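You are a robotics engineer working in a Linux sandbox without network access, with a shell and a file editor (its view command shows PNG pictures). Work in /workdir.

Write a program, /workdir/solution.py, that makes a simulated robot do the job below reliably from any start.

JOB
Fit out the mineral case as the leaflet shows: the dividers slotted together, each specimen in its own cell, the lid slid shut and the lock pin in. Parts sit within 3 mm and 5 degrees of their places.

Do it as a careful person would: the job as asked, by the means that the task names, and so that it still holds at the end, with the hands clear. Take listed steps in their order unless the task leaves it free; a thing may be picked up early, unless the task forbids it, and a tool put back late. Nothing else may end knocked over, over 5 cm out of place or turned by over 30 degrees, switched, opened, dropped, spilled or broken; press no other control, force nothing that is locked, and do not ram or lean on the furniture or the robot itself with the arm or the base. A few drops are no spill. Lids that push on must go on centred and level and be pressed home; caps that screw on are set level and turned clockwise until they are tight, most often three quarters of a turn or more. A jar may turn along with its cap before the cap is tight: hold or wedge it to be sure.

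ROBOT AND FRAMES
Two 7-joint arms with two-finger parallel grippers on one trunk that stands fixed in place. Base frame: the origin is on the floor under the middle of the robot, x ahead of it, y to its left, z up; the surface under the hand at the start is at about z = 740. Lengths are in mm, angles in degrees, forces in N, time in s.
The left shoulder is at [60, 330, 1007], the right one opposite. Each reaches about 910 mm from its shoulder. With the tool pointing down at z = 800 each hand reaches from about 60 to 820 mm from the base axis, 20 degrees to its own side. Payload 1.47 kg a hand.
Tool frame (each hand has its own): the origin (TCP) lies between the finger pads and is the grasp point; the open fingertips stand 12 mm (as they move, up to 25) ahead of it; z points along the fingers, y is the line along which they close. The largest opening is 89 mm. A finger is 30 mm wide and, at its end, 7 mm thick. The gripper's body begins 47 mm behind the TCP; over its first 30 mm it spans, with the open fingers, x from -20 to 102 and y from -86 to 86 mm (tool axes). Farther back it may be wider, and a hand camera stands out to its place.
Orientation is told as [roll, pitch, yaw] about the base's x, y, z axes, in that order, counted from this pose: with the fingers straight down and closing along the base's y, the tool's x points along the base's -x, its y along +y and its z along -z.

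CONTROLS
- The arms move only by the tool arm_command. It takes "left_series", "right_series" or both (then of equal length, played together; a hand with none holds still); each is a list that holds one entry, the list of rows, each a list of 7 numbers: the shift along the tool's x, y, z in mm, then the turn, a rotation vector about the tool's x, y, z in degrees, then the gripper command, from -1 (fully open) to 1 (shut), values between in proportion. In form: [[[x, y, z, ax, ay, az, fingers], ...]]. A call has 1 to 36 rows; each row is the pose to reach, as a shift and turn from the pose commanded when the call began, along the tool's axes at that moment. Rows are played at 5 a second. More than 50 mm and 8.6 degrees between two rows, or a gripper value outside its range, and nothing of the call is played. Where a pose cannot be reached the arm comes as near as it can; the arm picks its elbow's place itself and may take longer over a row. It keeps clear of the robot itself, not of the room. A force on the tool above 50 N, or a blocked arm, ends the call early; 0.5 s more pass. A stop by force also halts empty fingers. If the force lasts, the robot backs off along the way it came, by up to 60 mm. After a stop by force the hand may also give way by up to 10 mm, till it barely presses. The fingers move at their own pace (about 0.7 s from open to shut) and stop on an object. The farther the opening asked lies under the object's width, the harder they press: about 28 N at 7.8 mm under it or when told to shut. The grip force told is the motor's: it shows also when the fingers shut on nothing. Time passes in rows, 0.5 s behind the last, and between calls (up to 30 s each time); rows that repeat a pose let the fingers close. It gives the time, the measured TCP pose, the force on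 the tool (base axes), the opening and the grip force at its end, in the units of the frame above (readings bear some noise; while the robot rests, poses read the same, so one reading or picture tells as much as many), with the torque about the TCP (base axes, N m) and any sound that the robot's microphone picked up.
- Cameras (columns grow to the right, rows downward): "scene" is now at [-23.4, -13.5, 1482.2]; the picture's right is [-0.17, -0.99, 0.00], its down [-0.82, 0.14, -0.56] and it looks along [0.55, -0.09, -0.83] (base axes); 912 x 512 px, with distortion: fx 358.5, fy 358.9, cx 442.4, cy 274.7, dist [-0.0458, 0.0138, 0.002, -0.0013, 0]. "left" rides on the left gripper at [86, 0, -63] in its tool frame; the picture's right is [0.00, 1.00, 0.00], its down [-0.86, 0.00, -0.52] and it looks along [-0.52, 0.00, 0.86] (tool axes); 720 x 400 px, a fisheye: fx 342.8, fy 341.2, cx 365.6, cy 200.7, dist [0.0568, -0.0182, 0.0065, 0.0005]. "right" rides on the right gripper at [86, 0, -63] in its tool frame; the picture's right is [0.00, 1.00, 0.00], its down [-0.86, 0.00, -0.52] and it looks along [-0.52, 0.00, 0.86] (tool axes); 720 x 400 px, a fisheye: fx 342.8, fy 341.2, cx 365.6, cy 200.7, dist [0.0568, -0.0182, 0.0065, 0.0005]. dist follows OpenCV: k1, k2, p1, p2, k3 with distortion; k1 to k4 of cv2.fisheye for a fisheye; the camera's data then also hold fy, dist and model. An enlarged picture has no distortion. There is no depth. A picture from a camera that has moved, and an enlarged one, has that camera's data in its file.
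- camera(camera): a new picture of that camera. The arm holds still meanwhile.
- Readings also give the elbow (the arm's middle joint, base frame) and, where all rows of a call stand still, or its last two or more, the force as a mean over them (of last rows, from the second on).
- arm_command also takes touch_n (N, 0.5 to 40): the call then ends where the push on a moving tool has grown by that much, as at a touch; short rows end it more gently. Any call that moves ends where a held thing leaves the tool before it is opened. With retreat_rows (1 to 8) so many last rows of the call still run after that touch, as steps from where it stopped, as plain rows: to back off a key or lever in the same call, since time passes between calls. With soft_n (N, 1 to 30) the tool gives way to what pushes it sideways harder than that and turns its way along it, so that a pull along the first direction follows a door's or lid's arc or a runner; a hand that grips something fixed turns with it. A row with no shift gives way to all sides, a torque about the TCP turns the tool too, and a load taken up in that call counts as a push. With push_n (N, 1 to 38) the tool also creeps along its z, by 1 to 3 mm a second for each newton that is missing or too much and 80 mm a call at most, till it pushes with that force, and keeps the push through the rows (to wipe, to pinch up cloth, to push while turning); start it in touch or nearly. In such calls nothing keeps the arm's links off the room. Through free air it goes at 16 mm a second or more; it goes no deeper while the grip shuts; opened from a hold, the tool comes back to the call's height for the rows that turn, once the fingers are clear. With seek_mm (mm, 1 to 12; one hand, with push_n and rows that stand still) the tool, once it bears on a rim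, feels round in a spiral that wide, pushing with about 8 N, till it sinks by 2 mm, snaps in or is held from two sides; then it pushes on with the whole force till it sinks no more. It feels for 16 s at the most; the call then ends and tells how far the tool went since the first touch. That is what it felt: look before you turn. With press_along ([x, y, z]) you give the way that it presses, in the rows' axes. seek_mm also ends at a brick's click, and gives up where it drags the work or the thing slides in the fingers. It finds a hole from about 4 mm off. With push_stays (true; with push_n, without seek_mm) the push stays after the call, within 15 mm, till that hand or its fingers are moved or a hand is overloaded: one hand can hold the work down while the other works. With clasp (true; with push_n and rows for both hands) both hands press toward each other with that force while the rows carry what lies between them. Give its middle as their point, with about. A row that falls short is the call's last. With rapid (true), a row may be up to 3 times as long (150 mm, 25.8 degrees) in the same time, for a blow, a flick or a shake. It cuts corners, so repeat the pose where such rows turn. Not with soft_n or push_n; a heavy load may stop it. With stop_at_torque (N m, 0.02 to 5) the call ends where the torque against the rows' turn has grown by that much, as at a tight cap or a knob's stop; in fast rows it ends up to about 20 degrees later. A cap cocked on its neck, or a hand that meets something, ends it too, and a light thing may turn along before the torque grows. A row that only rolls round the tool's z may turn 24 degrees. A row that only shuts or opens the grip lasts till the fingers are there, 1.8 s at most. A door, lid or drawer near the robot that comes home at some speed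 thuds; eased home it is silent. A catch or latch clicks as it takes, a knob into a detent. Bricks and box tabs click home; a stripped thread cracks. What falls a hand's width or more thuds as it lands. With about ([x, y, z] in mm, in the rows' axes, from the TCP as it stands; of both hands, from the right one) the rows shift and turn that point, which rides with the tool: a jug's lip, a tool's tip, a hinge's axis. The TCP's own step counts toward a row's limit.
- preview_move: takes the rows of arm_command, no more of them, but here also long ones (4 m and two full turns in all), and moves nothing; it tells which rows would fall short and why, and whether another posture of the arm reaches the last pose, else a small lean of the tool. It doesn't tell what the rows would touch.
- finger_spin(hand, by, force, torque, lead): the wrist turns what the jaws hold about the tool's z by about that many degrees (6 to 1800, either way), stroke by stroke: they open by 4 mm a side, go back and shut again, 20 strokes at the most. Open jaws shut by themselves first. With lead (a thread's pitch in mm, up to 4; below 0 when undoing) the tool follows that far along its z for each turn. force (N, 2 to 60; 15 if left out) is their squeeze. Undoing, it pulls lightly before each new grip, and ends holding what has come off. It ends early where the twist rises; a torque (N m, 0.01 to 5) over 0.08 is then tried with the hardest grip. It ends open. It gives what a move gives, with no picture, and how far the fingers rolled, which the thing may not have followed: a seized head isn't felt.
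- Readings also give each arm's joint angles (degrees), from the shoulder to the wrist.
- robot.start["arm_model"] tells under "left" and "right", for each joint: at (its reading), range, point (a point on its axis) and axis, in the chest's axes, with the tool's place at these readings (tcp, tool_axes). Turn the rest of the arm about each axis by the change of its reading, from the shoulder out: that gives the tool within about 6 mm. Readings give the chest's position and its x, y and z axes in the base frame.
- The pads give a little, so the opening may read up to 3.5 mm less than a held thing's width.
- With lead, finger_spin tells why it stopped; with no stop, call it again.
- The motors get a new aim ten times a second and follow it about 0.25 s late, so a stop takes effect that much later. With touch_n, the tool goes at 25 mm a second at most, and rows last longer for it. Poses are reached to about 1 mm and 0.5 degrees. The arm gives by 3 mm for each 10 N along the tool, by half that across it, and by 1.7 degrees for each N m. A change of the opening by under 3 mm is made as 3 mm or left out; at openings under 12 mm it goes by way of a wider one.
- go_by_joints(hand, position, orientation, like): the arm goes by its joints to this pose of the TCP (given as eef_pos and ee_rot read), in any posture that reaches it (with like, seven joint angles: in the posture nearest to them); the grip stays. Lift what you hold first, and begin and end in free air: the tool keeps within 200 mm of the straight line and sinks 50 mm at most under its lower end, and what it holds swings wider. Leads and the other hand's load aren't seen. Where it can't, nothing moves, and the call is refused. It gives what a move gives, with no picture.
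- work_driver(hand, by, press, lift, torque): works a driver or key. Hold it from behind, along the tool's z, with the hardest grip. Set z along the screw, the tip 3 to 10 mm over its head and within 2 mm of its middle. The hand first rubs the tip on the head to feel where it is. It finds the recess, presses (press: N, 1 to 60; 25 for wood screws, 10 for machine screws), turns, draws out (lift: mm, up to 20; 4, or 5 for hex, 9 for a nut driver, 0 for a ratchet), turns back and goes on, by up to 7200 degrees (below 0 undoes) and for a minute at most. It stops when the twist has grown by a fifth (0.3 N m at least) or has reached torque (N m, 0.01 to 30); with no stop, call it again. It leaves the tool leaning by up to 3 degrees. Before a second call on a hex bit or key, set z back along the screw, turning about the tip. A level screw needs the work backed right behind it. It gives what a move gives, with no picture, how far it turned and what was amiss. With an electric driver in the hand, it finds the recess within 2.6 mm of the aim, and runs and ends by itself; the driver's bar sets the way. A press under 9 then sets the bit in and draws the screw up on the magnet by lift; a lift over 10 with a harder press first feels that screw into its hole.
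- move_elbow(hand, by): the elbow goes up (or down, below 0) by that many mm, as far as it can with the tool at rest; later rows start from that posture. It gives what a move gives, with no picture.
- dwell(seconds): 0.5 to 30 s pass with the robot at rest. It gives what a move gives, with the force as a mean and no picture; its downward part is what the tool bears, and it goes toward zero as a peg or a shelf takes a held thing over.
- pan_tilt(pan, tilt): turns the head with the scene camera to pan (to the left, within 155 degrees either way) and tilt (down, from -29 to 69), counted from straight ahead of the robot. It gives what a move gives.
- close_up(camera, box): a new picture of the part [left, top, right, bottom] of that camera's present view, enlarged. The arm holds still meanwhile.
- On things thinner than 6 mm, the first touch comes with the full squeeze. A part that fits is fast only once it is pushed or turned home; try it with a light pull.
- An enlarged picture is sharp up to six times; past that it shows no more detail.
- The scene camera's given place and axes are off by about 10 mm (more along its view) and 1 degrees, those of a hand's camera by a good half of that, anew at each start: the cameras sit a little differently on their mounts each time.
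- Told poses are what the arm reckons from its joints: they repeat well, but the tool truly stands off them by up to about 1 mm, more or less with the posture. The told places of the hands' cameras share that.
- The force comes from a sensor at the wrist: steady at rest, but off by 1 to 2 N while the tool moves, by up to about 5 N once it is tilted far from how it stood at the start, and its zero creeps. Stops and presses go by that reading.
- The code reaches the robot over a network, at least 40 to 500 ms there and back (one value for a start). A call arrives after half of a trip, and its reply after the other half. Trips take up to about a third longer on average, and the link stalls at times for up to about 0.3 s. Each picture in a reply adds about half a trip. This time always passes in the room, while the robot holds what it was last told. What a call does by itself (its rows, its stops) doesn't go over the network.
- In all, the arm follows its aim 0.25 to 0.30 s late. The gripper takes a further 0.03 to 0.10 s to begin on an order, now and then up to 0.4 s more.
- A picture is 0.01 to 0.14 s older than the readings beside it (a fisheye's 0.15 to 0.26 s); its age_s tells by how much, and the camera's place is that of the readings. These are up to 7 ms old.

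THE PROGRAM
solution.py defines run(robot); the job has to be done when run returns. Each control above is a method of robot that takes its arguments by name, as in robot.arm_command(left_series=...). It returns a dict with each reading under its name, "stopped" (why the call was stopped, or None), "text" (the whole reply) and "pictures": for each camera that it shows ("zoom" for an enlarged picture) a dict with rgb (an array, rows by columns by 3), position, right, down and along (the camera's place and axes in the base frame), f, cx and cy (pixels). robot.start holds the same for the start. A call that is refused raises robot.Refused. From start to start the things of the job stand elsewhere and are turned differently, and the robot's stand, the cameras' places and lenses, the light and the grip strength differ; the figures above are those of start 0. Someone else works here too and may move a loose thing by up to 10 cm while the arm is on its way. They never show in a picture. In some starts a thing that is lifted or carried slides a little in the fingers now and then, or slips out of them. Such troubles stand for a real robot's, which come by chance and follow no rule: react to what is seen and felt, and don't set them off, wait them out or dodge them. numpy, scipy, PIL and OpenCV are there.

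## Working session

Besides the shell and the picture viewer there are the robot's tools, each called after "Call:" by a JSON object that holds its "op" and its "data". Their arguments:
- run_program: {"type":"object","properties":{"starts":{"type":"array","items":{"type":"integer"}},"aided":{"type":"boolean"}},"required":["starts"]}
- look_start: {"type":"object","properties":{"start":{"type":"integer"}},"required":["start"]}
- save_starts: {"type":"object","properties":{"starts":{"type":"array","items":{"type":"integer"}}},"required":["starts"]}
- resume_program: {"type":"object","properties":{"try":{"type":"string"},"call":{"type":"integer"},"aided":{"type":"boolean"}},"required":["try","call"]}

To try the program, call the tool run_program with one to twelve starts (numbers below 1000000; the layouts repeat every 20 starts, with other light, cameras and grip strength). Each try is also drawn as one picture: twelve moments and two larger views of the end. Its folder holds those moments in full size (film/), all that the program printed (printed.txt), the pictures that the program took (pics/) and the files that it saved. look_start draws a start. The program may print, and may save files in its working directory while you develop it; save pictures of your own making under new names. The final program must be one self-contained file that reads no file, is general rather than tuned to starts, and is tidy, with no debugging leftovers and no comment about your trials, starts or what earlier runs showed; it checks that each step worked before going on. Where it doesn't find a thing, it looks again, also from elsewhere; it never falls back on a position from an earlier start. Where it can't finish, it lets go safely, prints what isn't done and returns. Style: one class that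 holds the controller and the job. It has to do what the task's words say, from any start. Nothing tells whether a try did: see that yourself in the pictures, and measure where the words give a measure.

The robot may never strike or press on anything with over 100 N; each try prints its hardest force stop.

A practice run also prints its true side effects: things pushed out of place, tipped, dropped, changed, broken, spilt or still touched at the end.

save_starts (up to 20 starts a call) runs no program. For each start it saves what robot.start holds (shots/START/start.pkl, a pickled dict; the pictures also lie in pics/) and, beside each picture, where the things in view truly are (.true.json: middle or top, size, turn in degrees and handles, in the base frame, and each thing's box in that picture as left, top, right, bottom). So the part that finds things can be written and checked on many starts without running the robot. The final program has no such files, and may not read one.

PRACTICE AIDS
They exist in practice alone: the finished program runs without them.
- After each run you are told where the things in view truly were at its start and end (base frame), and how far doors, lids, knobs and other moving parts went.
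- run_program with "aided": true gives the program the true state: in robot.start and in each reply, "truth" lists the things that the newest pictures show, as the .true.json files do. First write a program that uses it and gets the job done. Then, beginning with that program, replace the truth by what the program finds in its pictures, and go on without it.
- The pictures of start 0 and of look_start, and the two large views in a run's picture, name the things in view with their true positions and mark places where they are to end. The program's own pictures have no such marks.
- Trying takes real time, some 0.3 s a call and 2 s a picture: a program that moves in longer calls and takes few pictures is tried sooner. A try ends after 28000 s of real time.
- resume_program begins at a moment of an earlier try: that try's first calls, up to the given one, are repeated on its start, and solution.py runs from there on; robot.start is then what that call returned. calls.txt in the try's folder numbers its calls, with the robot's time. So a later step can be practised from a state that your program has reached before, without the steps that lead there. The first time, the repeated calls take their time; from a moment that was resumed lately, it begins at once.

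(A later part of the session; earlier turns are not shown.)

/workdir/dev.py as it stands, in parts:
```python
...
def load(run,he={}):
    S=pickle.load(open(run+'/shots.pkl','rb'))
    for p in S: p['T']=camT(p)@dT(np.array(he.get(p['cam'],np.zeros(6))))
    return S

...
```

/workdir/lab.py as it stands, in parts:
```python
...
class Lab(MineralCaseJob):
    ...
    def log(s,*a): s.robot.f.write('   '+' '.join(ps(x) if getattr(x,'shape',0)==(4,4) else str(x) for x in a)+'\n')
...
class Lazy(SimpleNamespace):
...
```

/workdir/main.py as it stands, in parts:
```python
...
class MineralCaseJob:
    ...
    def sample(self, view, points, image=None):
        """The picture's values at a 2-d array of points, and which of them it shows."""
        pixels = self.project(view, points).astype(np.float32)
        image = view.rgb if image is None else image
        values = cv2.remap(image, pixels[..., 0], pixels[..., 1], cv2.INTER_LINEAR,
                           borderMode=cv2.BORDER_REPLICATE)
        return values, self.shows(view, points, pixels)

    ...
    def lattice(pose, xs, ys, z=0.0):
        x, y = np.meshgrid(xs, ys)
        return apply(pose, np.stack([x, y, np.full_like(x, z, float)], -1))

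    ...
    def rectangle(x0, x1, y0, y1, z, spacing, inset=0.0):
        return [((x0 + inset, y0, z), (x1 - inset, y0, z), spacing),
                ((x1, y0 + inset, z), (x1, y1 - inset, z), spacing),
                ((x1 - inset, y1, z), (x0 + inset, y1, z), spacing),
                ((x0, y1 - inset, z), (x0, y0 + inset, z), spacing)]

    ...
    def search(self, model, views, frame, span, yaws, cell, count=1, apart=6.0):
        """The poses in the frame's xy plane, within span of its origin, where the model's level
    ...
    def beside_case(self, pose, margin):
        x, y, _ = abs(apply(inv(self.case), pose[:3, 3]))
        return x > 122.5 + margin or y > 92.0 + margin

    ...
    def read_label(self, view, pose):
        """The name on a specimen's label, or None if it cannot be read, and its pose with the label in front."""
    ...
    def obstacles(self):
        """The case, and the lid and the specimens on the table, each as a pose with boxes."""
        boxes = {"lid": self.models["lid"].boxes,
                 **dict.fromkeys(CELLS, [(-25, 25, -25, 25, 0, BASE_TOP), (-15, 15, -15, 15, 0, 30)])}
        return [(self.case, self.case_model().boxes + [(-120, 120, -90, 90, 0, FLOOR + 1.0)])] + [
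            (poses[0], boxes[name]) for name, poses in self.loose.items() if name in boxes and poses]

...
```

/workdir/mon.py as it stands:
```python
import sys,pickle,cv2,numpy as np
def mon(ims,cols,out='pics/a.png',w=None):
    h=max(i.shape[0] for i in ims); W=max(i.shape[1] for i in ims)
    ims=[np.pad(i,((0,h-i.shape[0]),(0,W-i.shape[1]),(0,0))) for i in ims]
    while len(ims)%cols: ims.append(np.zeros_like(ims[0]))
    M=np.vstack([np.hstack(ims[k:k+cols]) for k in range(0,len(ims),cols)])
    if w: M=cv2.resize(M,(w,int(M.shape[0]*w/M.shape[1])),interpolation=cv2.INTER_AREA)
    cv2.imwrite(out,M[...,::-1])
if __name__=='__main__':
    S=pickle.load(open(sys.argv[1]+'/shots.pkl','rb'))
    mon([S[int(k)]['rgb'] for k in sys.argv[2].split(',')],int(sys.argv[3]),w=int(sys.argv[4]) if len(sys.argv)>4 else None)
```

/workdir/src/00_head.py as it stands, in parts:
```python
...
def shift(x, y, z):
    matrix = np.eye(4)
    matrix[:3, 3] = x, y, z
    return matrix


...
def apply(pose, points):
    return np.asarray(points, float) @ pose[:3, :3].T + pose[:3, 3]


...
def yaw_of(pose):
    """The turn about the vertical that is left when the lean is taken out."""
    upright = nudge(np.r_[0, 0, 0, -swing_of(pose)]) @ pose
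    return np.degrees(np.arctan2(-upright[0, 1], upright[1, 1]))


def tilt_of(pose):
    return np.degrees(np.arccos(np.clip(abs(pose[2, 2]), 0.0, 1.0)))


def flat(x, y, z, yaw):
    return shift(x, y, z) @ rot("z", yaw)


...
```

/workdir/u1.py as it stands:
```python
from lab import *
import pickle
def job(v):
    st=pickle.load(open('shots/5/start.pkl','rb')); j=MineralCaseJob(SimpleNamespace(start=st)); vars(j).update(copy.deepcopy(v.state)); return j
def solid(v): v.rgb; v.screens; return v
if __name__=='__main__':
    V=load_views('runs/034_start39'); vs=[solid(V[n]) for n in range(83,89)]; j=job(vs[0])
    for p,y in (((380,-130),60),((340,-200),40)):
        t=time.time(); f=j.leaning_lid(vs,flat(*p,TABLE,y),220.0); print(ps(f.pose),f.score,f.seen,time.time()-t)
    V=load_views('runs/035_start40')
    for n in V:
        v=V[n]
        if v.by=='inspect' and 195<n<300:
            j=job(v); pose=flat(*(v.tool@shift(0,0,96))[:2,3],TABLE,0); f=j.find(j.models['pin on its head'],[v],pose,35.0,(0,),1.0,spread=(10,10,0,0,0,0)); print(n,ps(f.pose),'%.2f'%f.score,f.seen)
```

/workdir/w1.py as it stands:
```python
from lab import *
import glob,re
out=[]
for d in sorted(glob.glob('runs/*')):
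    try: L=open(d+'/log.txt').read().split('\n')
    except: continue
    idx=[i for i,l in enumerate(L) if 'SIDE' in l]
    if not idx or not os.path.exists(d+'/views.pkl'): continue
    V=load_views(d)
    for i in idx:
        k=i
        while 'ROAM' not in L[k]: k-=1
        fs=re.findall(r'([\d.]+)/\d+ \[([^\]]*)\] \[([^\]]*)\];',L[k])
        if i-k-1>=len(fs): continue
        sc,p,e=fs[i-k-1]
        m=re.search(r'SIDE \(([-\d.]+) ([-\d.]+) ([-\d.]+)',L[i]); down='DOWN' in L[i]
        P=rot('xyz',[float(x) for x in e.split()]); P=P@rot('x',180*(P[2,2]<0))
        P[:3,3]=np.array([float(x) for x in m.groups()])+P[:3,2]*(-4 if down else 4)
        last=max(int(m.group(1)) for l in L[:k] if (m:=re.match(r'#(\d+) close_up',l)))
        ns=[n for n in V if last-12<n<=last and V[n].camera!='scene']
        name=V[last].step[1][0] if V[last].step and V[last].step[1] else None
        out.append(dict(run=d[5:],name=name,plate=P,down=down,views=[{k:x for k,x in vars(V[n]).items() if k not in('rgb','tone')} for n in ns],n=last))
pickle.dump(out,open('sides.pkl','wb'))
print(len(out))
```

```bash
cd /workdir; for s in 23 102 106 109 116 119; do echo "## $s"; awk '/=====/{st=$0; buf=""; n=0} /DROP/{getline; d=$1} /SIDE|relay|feel grasp|TROUBLE/{if(n++<8) buf=buf "\n" $0} /===== park/{exit} {if(st!~/park/){S=st;B=buf;D=d}} END{print S, "drop",D, B}' runs/044_start$s/log.txt | sed -E 's/ +/ /g' | tr '\n' ';' | cut -c1-520; echo; done
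sed -i "s|glob.glob('runs/\*')|glob.glob('runs/044*')|; s|sides.pkl|sides44.pkl|" w1.py; python3 w1.py; cat > w5.py <<'EOF'
from u1 import *
from mon import mon
def cases(f='sides44.pkl'):
    last=None
    for c in pickle.load(open(f,'rb')):
        vs=[Lazy(**v) for v in c['views']]; j=job(vs[0]); P=c['plate']
        if j.beside_case(P,0) or (last is not None and norm((P-last)[:3,3])<4): continue
        last=P; j.loose[c['name']]=[]
        for v in vs: solid(v); v.screens=v.screens[:1]+j.obstacles()
        yield c,j,vs
if __name__=='__main__':
    ims=[]
    for k,(c,j,vs) in enumerate(cases()):
        P=c['plate']; view=max(vs,key=lambda v:apply(inv(P),j.eye(v)[:3,3])[2])
        rgb,sh=j.sample(view,j.lattice(flat(*P[:3,3],yaw_of(j.case)),np.arange(-50,50,0.5),-np.arange(-50,50,0.5),8.0))
        im=(255*(rgb/255)**0.7).astype(np.uint8).copy(); cv2.putText(im,'%d s%s %s %d'%(k,c['run'][9:],'D' if c['down'] else 'u',tilt_of(P)),(2,14),0,0.5,(0,255,255),1); ims.append(im)
    mon(ims,7)
EOF
python3 w5.py
```

```text
## 23
 ===== place_specimen ('lapis',) after call 282 real 702 drop #291 ; feel grasp left 0.0; TROUBLE it was lost on the way; SIDE (413.1 -157.4 759.5 | yaw -176.03 tilt 33.6) up; relay lapis right (433.5 -155.7 790.3 | yaw 93.97 tilt 33.6) {'opening': 39.0}; feel grasp left 11.2; feel grasp left 10.7; SIDE (414.0 -157.9 761.5 | yaw -175.43 tilt 38.7) up; relay lapis right (431.0 -157.0 795.2 | yaw -175.70 tilt 1.5) {'opening': 34.0};

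## 102
 ===== place_specimen ('quartz',) after call 212 real 507 drop #221 ; feel grasp left 0.0; TROUBLE it was lost on the way; SIDE (599.7 -99.7 777.6 | yaw 22.55 tilt 11.7) DOWN; relay quartz left (576.2 -108.6 785.1 | yaw 26.21 tilt 42.1) {'opening': 58.0}; feel grasp left 28.9; feel grasp left 28.3; SIDE (598.1 -98.8 777.7 | yaw 109.76 tilt 12.7) DOWN; relay quartz right (607.0 -121.8 786.4 | yaw 107.27 tilt 38.9) {'opening': 58.0};

## 106
 ===== place_specimen ('pyrite',) after call 228 real 696 drop #241 ; feel grasp left 0.0; TROUBLE it was lost on the way; SIDE (554.9 -151.6 759.4 | yaw -90.16 tilt 32.9) up; SIDE (642.5 -153.9 740.5 | yaw -172.37 tilt 4.5) up; relay pyrite right (555.1 -138.1 794.6 | yaw -90.23 tilt 7.1) {'opening': 34.0}; feel grasp left 12.7; feel grasp left 12.5; SIDE (555.1 -151.6 759.2 | yaw -90.07 tilt 32.8) up;

## 109
 ===== place_specimen ('obsidian',) after call 598 real 1533 drop #607 ; feel grasp left 0.0; TROUBLE it was lost on the way; relay obsidian right (418.5 -294.7 782.9 | yaw -178.68 tilt 20.2) {'opening': 34.0}; feel grasp left 13.2; feel grasp left 13.2; relay obsidian right (415.6 -292.8 783.2 | yaw -88.90 tilt 17.6) {'opening': 34.0}; feel grasp left 26.4; feel grasp left 26.4;

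## 116
 ===== place_specimen ('amethyst',) after call 672 real 1951 drop #685 ; feel grasp left 0.0; TROUBLE it was lost on the way; SIDE (630.4 -77.8 759.9 | yaw -89.92 tilt 36.6) up; relay amethyst right (630.0 -62.0 794.1 | yaw -89.68 tilt 3.5) {'opening': 34.0}; feel grasp left 13.3; feel grasp left 13.3; SIDE (630.3 -77.9 759.7 | yaw -89.76 tilt 36.4) up; SIDE (529.1 -112.0 772.1 | yaw -179.44 tilt 3.8) up;

## 119
 ===== place_specimen ('galena',) after call 771 real 2143 drop #780 ; feel grasp left 0.0; TROUBLE it was lost on the way; SIDE (400.9 -104.3 780.9 | yaw -179.77 tilt 67.2) DOWN; relay galena right (425.7 -103.3 794.7 | yaw 148.26 tilt 45.5) {'opening': 58.0}; feel grasp left 55.0; feel grasp left 52.1; SIDE (401.5 -104.6 780.0 | yaw 179.44 tilt 69.6) DOWN; relay galena right (425.9 -103.4 794.6 | yaw 146.74 tilt 44.3) {'opening': 58.0};

73
```

View /workdir/pics/a.png

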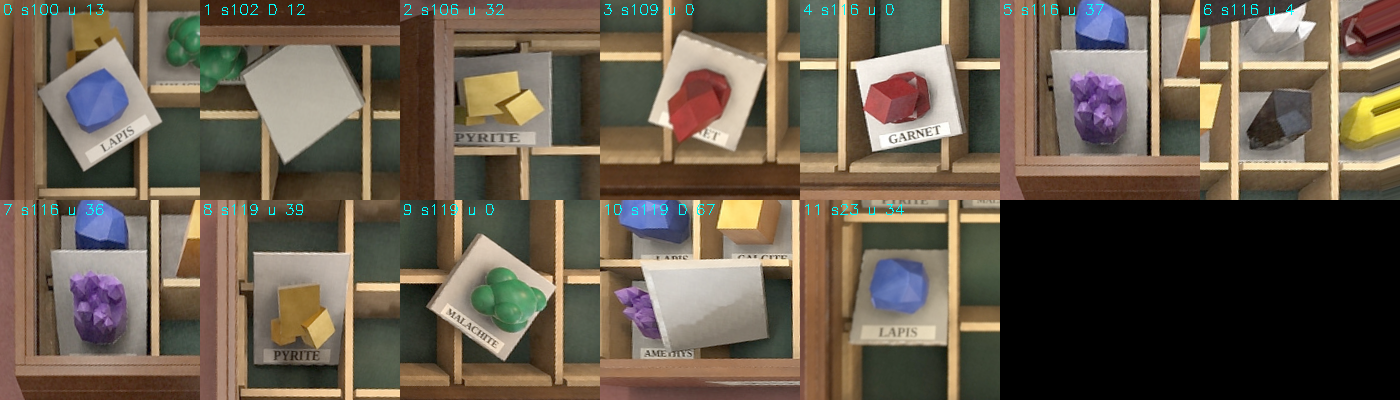

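```bash
cd /workdir
cat > w6.py <<'EOF'
from u1 import *
from mon import mon
import glob,re,collections
G=collections.defaultdict(list)
for f in glob.glob('runs/04[124]*/log.txt'):
    L=open(f).read().split('\n'); name=None
    for i,l in enumerate(L):
        if m:=re.search(r"===== place_specimen \('(\w+)",l): name=m.group(1)
        if 'find pick_specimen' in l and (m:=re.search(r'gap ([\d.]+)',L[i-3])): G[name].append(float(m.group(1)))
print({k:np.percentile(v,[20,50,90]).round(1).tolist() for k,v in G.items()})
# carve: where all four views agree that it is not base
ims={}
for fn in('sides.pkl','sides44.pkl'):
  for c in pickle.load(open(fn,'rb')):
    P=c['plate']
    if tilt_of(P)>2 or P[2,3]>747 or len(c['views'])<4: continue
    vs=[solid(Lazy(**v)) for v in c['views']]; j=job(vs[0]); P=P@shift(0,0,-4)
    r=[j.read_label(v,P) for v in vs]; ok=[p for n,p in r if n==c['name']]
    print(len(ok),sum(n not in(None,c['name']) for n,p in r),end='; ',sep='/')
    if not ok or c['name'] in ims: continue
    P=ok[0]; ax=np.arange(-24,24,0.25); solidm=0
    for z in range(10,28,2):
        m=True
        for v in vs:
            rgb,sh=j.sample(v,j.lattice(P,ax,-ax,z)); base=np.median(j.sample(v,j.lattice(P,[-21,21],np.arange(-14,20),6))[0].reshape(-1,3),0)
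            d=np.log((rgb+10)/(base+10)); m=m&((norm(d-d.mean(-1,keepdims=True),axis=-1)>0.15)|(d.mean(-1)<-0.75))
        solidm=solidm|m
    im=np.mean([j.sample(v,j.lattice(P,ax,-ax,14))[0] for v in vs],0); im[solidm&~ndimage.binary_erosion(solidm)]=(0,255,255)
    im=im.astype(np.uint8).copy(); cv2.rectangle(im,(96-60,88-60),(96+60,88+60),(255,255,255),1); ims[c['name']]=im
mon([ims[k] for k in CELLS if k in ims],6)
EOF
python3 w6.py
```

```text
{'pyrite': [25.2, 25.2, 25.6], 'malachite': [25.9, 26.0, 26.4], 'quartz': [20.4, 20.4, 20.5], 'garnet': [23.1, 23.2, 23.7], 'lapis': [24.8, 24.8, 24.9], 'calcite': [22.8, 22.8, 23.2], 'obsidian': [25.5, 25.6, 25.7], 'sulphur': [24.3, 24.4, 24.5], 'amethyst': [24.8, 25.2, 25.2], 'galena': [22.0, 22.0, 22.1], 'rhodonite': [27.6, 27.8, 28.1], 'amazonite': [22.8, 22.8, 22.9]}
0/2; 3/0; 1/0; 3/0; 3/0; 0/0; 3/0; 0/0; 0/0; 3/0; 4/0; 4/0; 2/0; 2/0; 0/0; 2/0; 4/0; 1/0; 0/0; 3/0; 4/0; 3/0; 4/0; 0/0; 3/0; 3/0; 0/0; 0/0; 0/0; 0/0; 3/0; 0/0; 0/0; 3/0; 1/0; 0/0; 1/0; 3/0; 1/0; 2/0; 4/0; 3/0; 2/0; 1/0; 4/0; 0/0; 
```

View /workdir/pics/a.png

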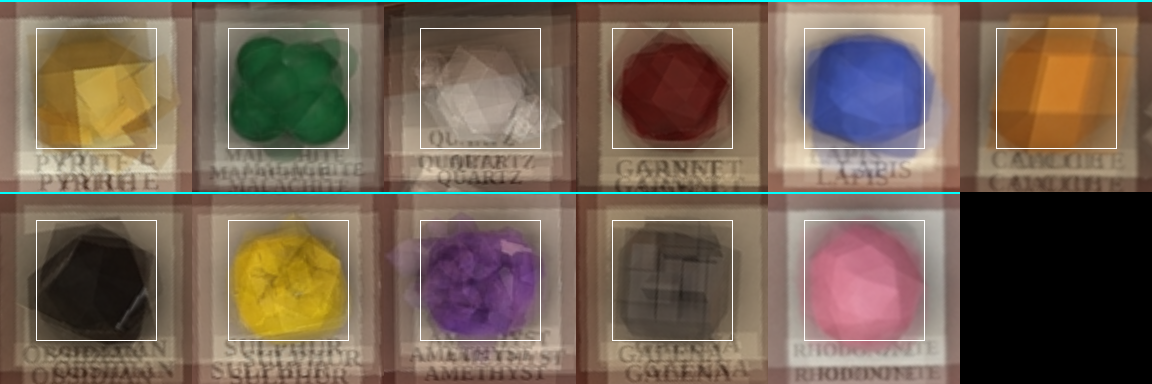

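```bash
cd /workdir && ls && wc -l src/*.py && cat build.sh && cat solution.py && cat drop.py
```

```text
__pycache__
ba.py
build.sh
colours.pkl
dev.py
drop.py
dsets.py
e1.py
e2.py
e3.py
e4.py
e5.py
e6.py
e7.py
e8.py
e9.py
ed.py
ends.py
f2.py
f3.py
fit.py
ik.py
lab.py
lay.py
lg
lq
main.py
mon.py
off.py
p1.py
p2.py
p3.py
p4.py
p5.py
pics
r1.py
r10.py
r11.py
r12.py
r13.py
r14.py
r15.py
r2.py
r3.py
r4.py
r5.py
r6.py
r7.py
r8.py
r9.py
refit.pkl
refit0.pkl
roams.pkl
roams2.pkl
runs
s1.py
s2.py
s3.py
s3_0.txt
s3_1.txt
s4.py
s5.py
s6.py
s7.py
s8.py
shots
sides.pkl
sides44.pkl
sm
solution.py
src
sroam0.pkl
sroam1.pkl
start0
state.pkl
survey.pkl
t1.py
t10.py
t11.py
t12.py
t13.py
t14.py
t15.py
t16.py
t17.py
t18.py
t19.py
t2.py
t20.py
t21.py
t22.py
t23.py
t24.py
t25.py
t26.py
t3.py
t4.py
t5.py
t6.py
t7.py
t8.py
t9.py
u1.py
u2.py
u3.py
v.py
w1.py
w2.py
w3.py
w4.py
w5.py
w6.py
xs.py
   176 src/00_head.py
    29 src/10_init.py
    97 src/20_motion.py
    98 src/25_hands.py
   102 src/30_camera.py
   122 src/40_models.py
   235 src/50_fit.py
   330 src/60_table.py
   193 src/70_case.py
   538 src/80_job.py
  1920 total
#!/bin/bash
cd /workdir; cat src/[0-9]*.py > main.py; python3 -c "import main"
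import sys; sys.path.insert(0,'/workdir')
from drop import *
def run(robot): Rescue(robot,{'seat_divider':0.2,'place_specimen':0.6,'slide_lid':0.6,'lock_lid':0.7}).run()
from lab import *
class Drop(Lab):
    """opens the fingers part way through a carry"""
    drop_at=None
    def carry(s,hand,pose):
        if s.armed(hand): s.drop_at=s.rng.uniform(*s.window)
        return super().carry(hand,pose)
    def armed(s,hand): return False
    window=(0,1)
    def play(s,hand,poses,gap=None,**o):
        if s.drop_at is None: return super().play(hand,poses,gap,**o)
        k=int(s.drop_at*len(poses)) if s.drop_at<1 else int(s.drop_at); s.drop_at=None
        k=min(k,len(poses)-1); batch=(poses+[poses[-1]]*5)[:k+5][:36]; org=inv(s.aim[hand]); f=1-2*(s.gap(hand)+12)/FULL_GAP
        rows=[[*map(float,step_of(org@p)),1.0 if i<k else f] for i,p in enumerate(batch)]
        s.log('DROP at row',k,'of',len(poses),batch[k]); s.dropped=batch[k]
        s.robot.arm_command(**{hand+'_series':[rows]})
        s.reading=s.robot.arm_command(**{hand+'_series':[[[0,0,0,0,0,0,1.0]]*4]}); s.reading['stopped']='the held thing left the tool'; s.aim[hand]=s.told_pose(hand); return False
class Collect(Drop):
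    def __init__(s,robot,mode):
        super().__init__(robot); s.rng=np.random.default_rng(int(robot.start['right_eef_pos'][0]*10)); s.mode=mode; s.want=False
    def armed(s,hand): w=s.want and s.load is not None; s.want=False; return w
    def attempt(s,step,*a):
        n=step.__name__
        if s.mode=='div' and n not in('prepare','seat_divider'): return False
        p={'seat_divider':0.8 if s.mode=='div' else 0,'place_specimen':0.75,'slide_lid':1,'lock_lid':0}.get(n,0)
        if s.rng.uniform()>=p: return super().attempt(step,*a)
        s.step=(n,a); s.want=True; s.dropped=None; s.log('===== drop',n,a,s.robot.n)
        try: step(*a)
        except RuntimeError as e:
            hand=s.active; s.let_go()
            if s.dropped is not None: s.views_round(s.slips[s.sought])
            if n=='place_specimen': s.loose.pop(a[0],None)
        return n!='slide_lid'
class Rescue(Drop):
    """drops each part once with probability p and lets the job recover"""
    def __init__(s,robot,p,last=None,window=(0,1)):
        super().__init__(robot); s.rng=np.random.default_rng(int(robot.start['right_eef_pos'][0]*10)+1); s.p=p; s.want=False; s.last=last; s.window=window; s.over=False
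    def armed(s,hand):
        w=s.want and s.load is not None
        if w: s.want=False
        return w
    def attempt(s,step,*a):
        n=step.__name__
        if s.over and n!=s.last: return False
        s.over=n==s.last
        s.want=s.rng.uniform()<s.p.get(n,0); return super().attempt(step,*a)
class Once(Drop):
    """drops at the given rows, one for each step that follows; stops after n steps"""
    def __init__(s,robot,rows,n): super().__init__(robot); s.rng=np.random.default_rng(0); s.rows=list(rows); s.left=n; s.want=False
    def armed(s,hand):
        w=s.want and s.load is not None
        if w: s.want=False
        return w
    def attempt(s,step,*a):
        if not (s.skip and s.skip!=(step.__name__,a)):
            if s.left==0: return False
            s.left-=1; r=s.rows.pop(0) if s.rows else None; s.want=r is not None; s.window=(r,r)
        return super().attempt(step,*a)
class Mid(Once):
    """resumes just after a loss"""
    def lost(s,hand,name,origin): s.pending=(hand,name,origin); return s
    def _fire(s):
        p=vars(s).pop('pending',None)
        if p:
            s.active,s.sought=p[:2]; s.load=SimpleNamespace(origin=tool_at(*p[2]),opening=46.0); s.grip[p[0]]=0.0; s.aim={h:s.told_pose(h) for h in SHOULDER}
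            raise RuntimeError('lost')
    def bring_case(s,*a): s._fire(); return super().bring_case(*a)
class Again(Drop):
    """drops n times in each of the named steps"""
    def __init__(s,robot,counts,window=(0.15,0.95),seed=0): super().__init__(robot); s.rng=np.random.default_rng(seed); s.counts=dict(counts); s.window=window; s.fresh=None
    def armed(s,hand):
        n=s.step[0]
        if s.load is None or s.counts.get(n,0)<=0 or s.rng.uniform()<0.3: return False
        s.counts[n]-=1; return True
    def leaning_lid(s,*a):
        s.depth+=1; t=time.time()
        try: r=super().leaning_lid(*a)
        finally: s.depth-=1
        s.log('LEAN',r.pose,'%.2f/%d %.0fs'%(r.score,r.seen,time.time()-t)); return r
Mid.lock_lid=lambda s: (s._fire(), MineralCaseJob.lock_lid(s))[1]
Mid.lock_lid.__name__='lock_lid'
def which(robot,cands):
    """the (run, call) whose clock matches"""
    def clock(run,call): return float(open(f'/workdir/runs/{run}/calls.txt').read().split('\n')[call-1].split()[1])
    return min(cands,key=lambda c:abs(clock(*c[:2])-robot.start['clock']))
```

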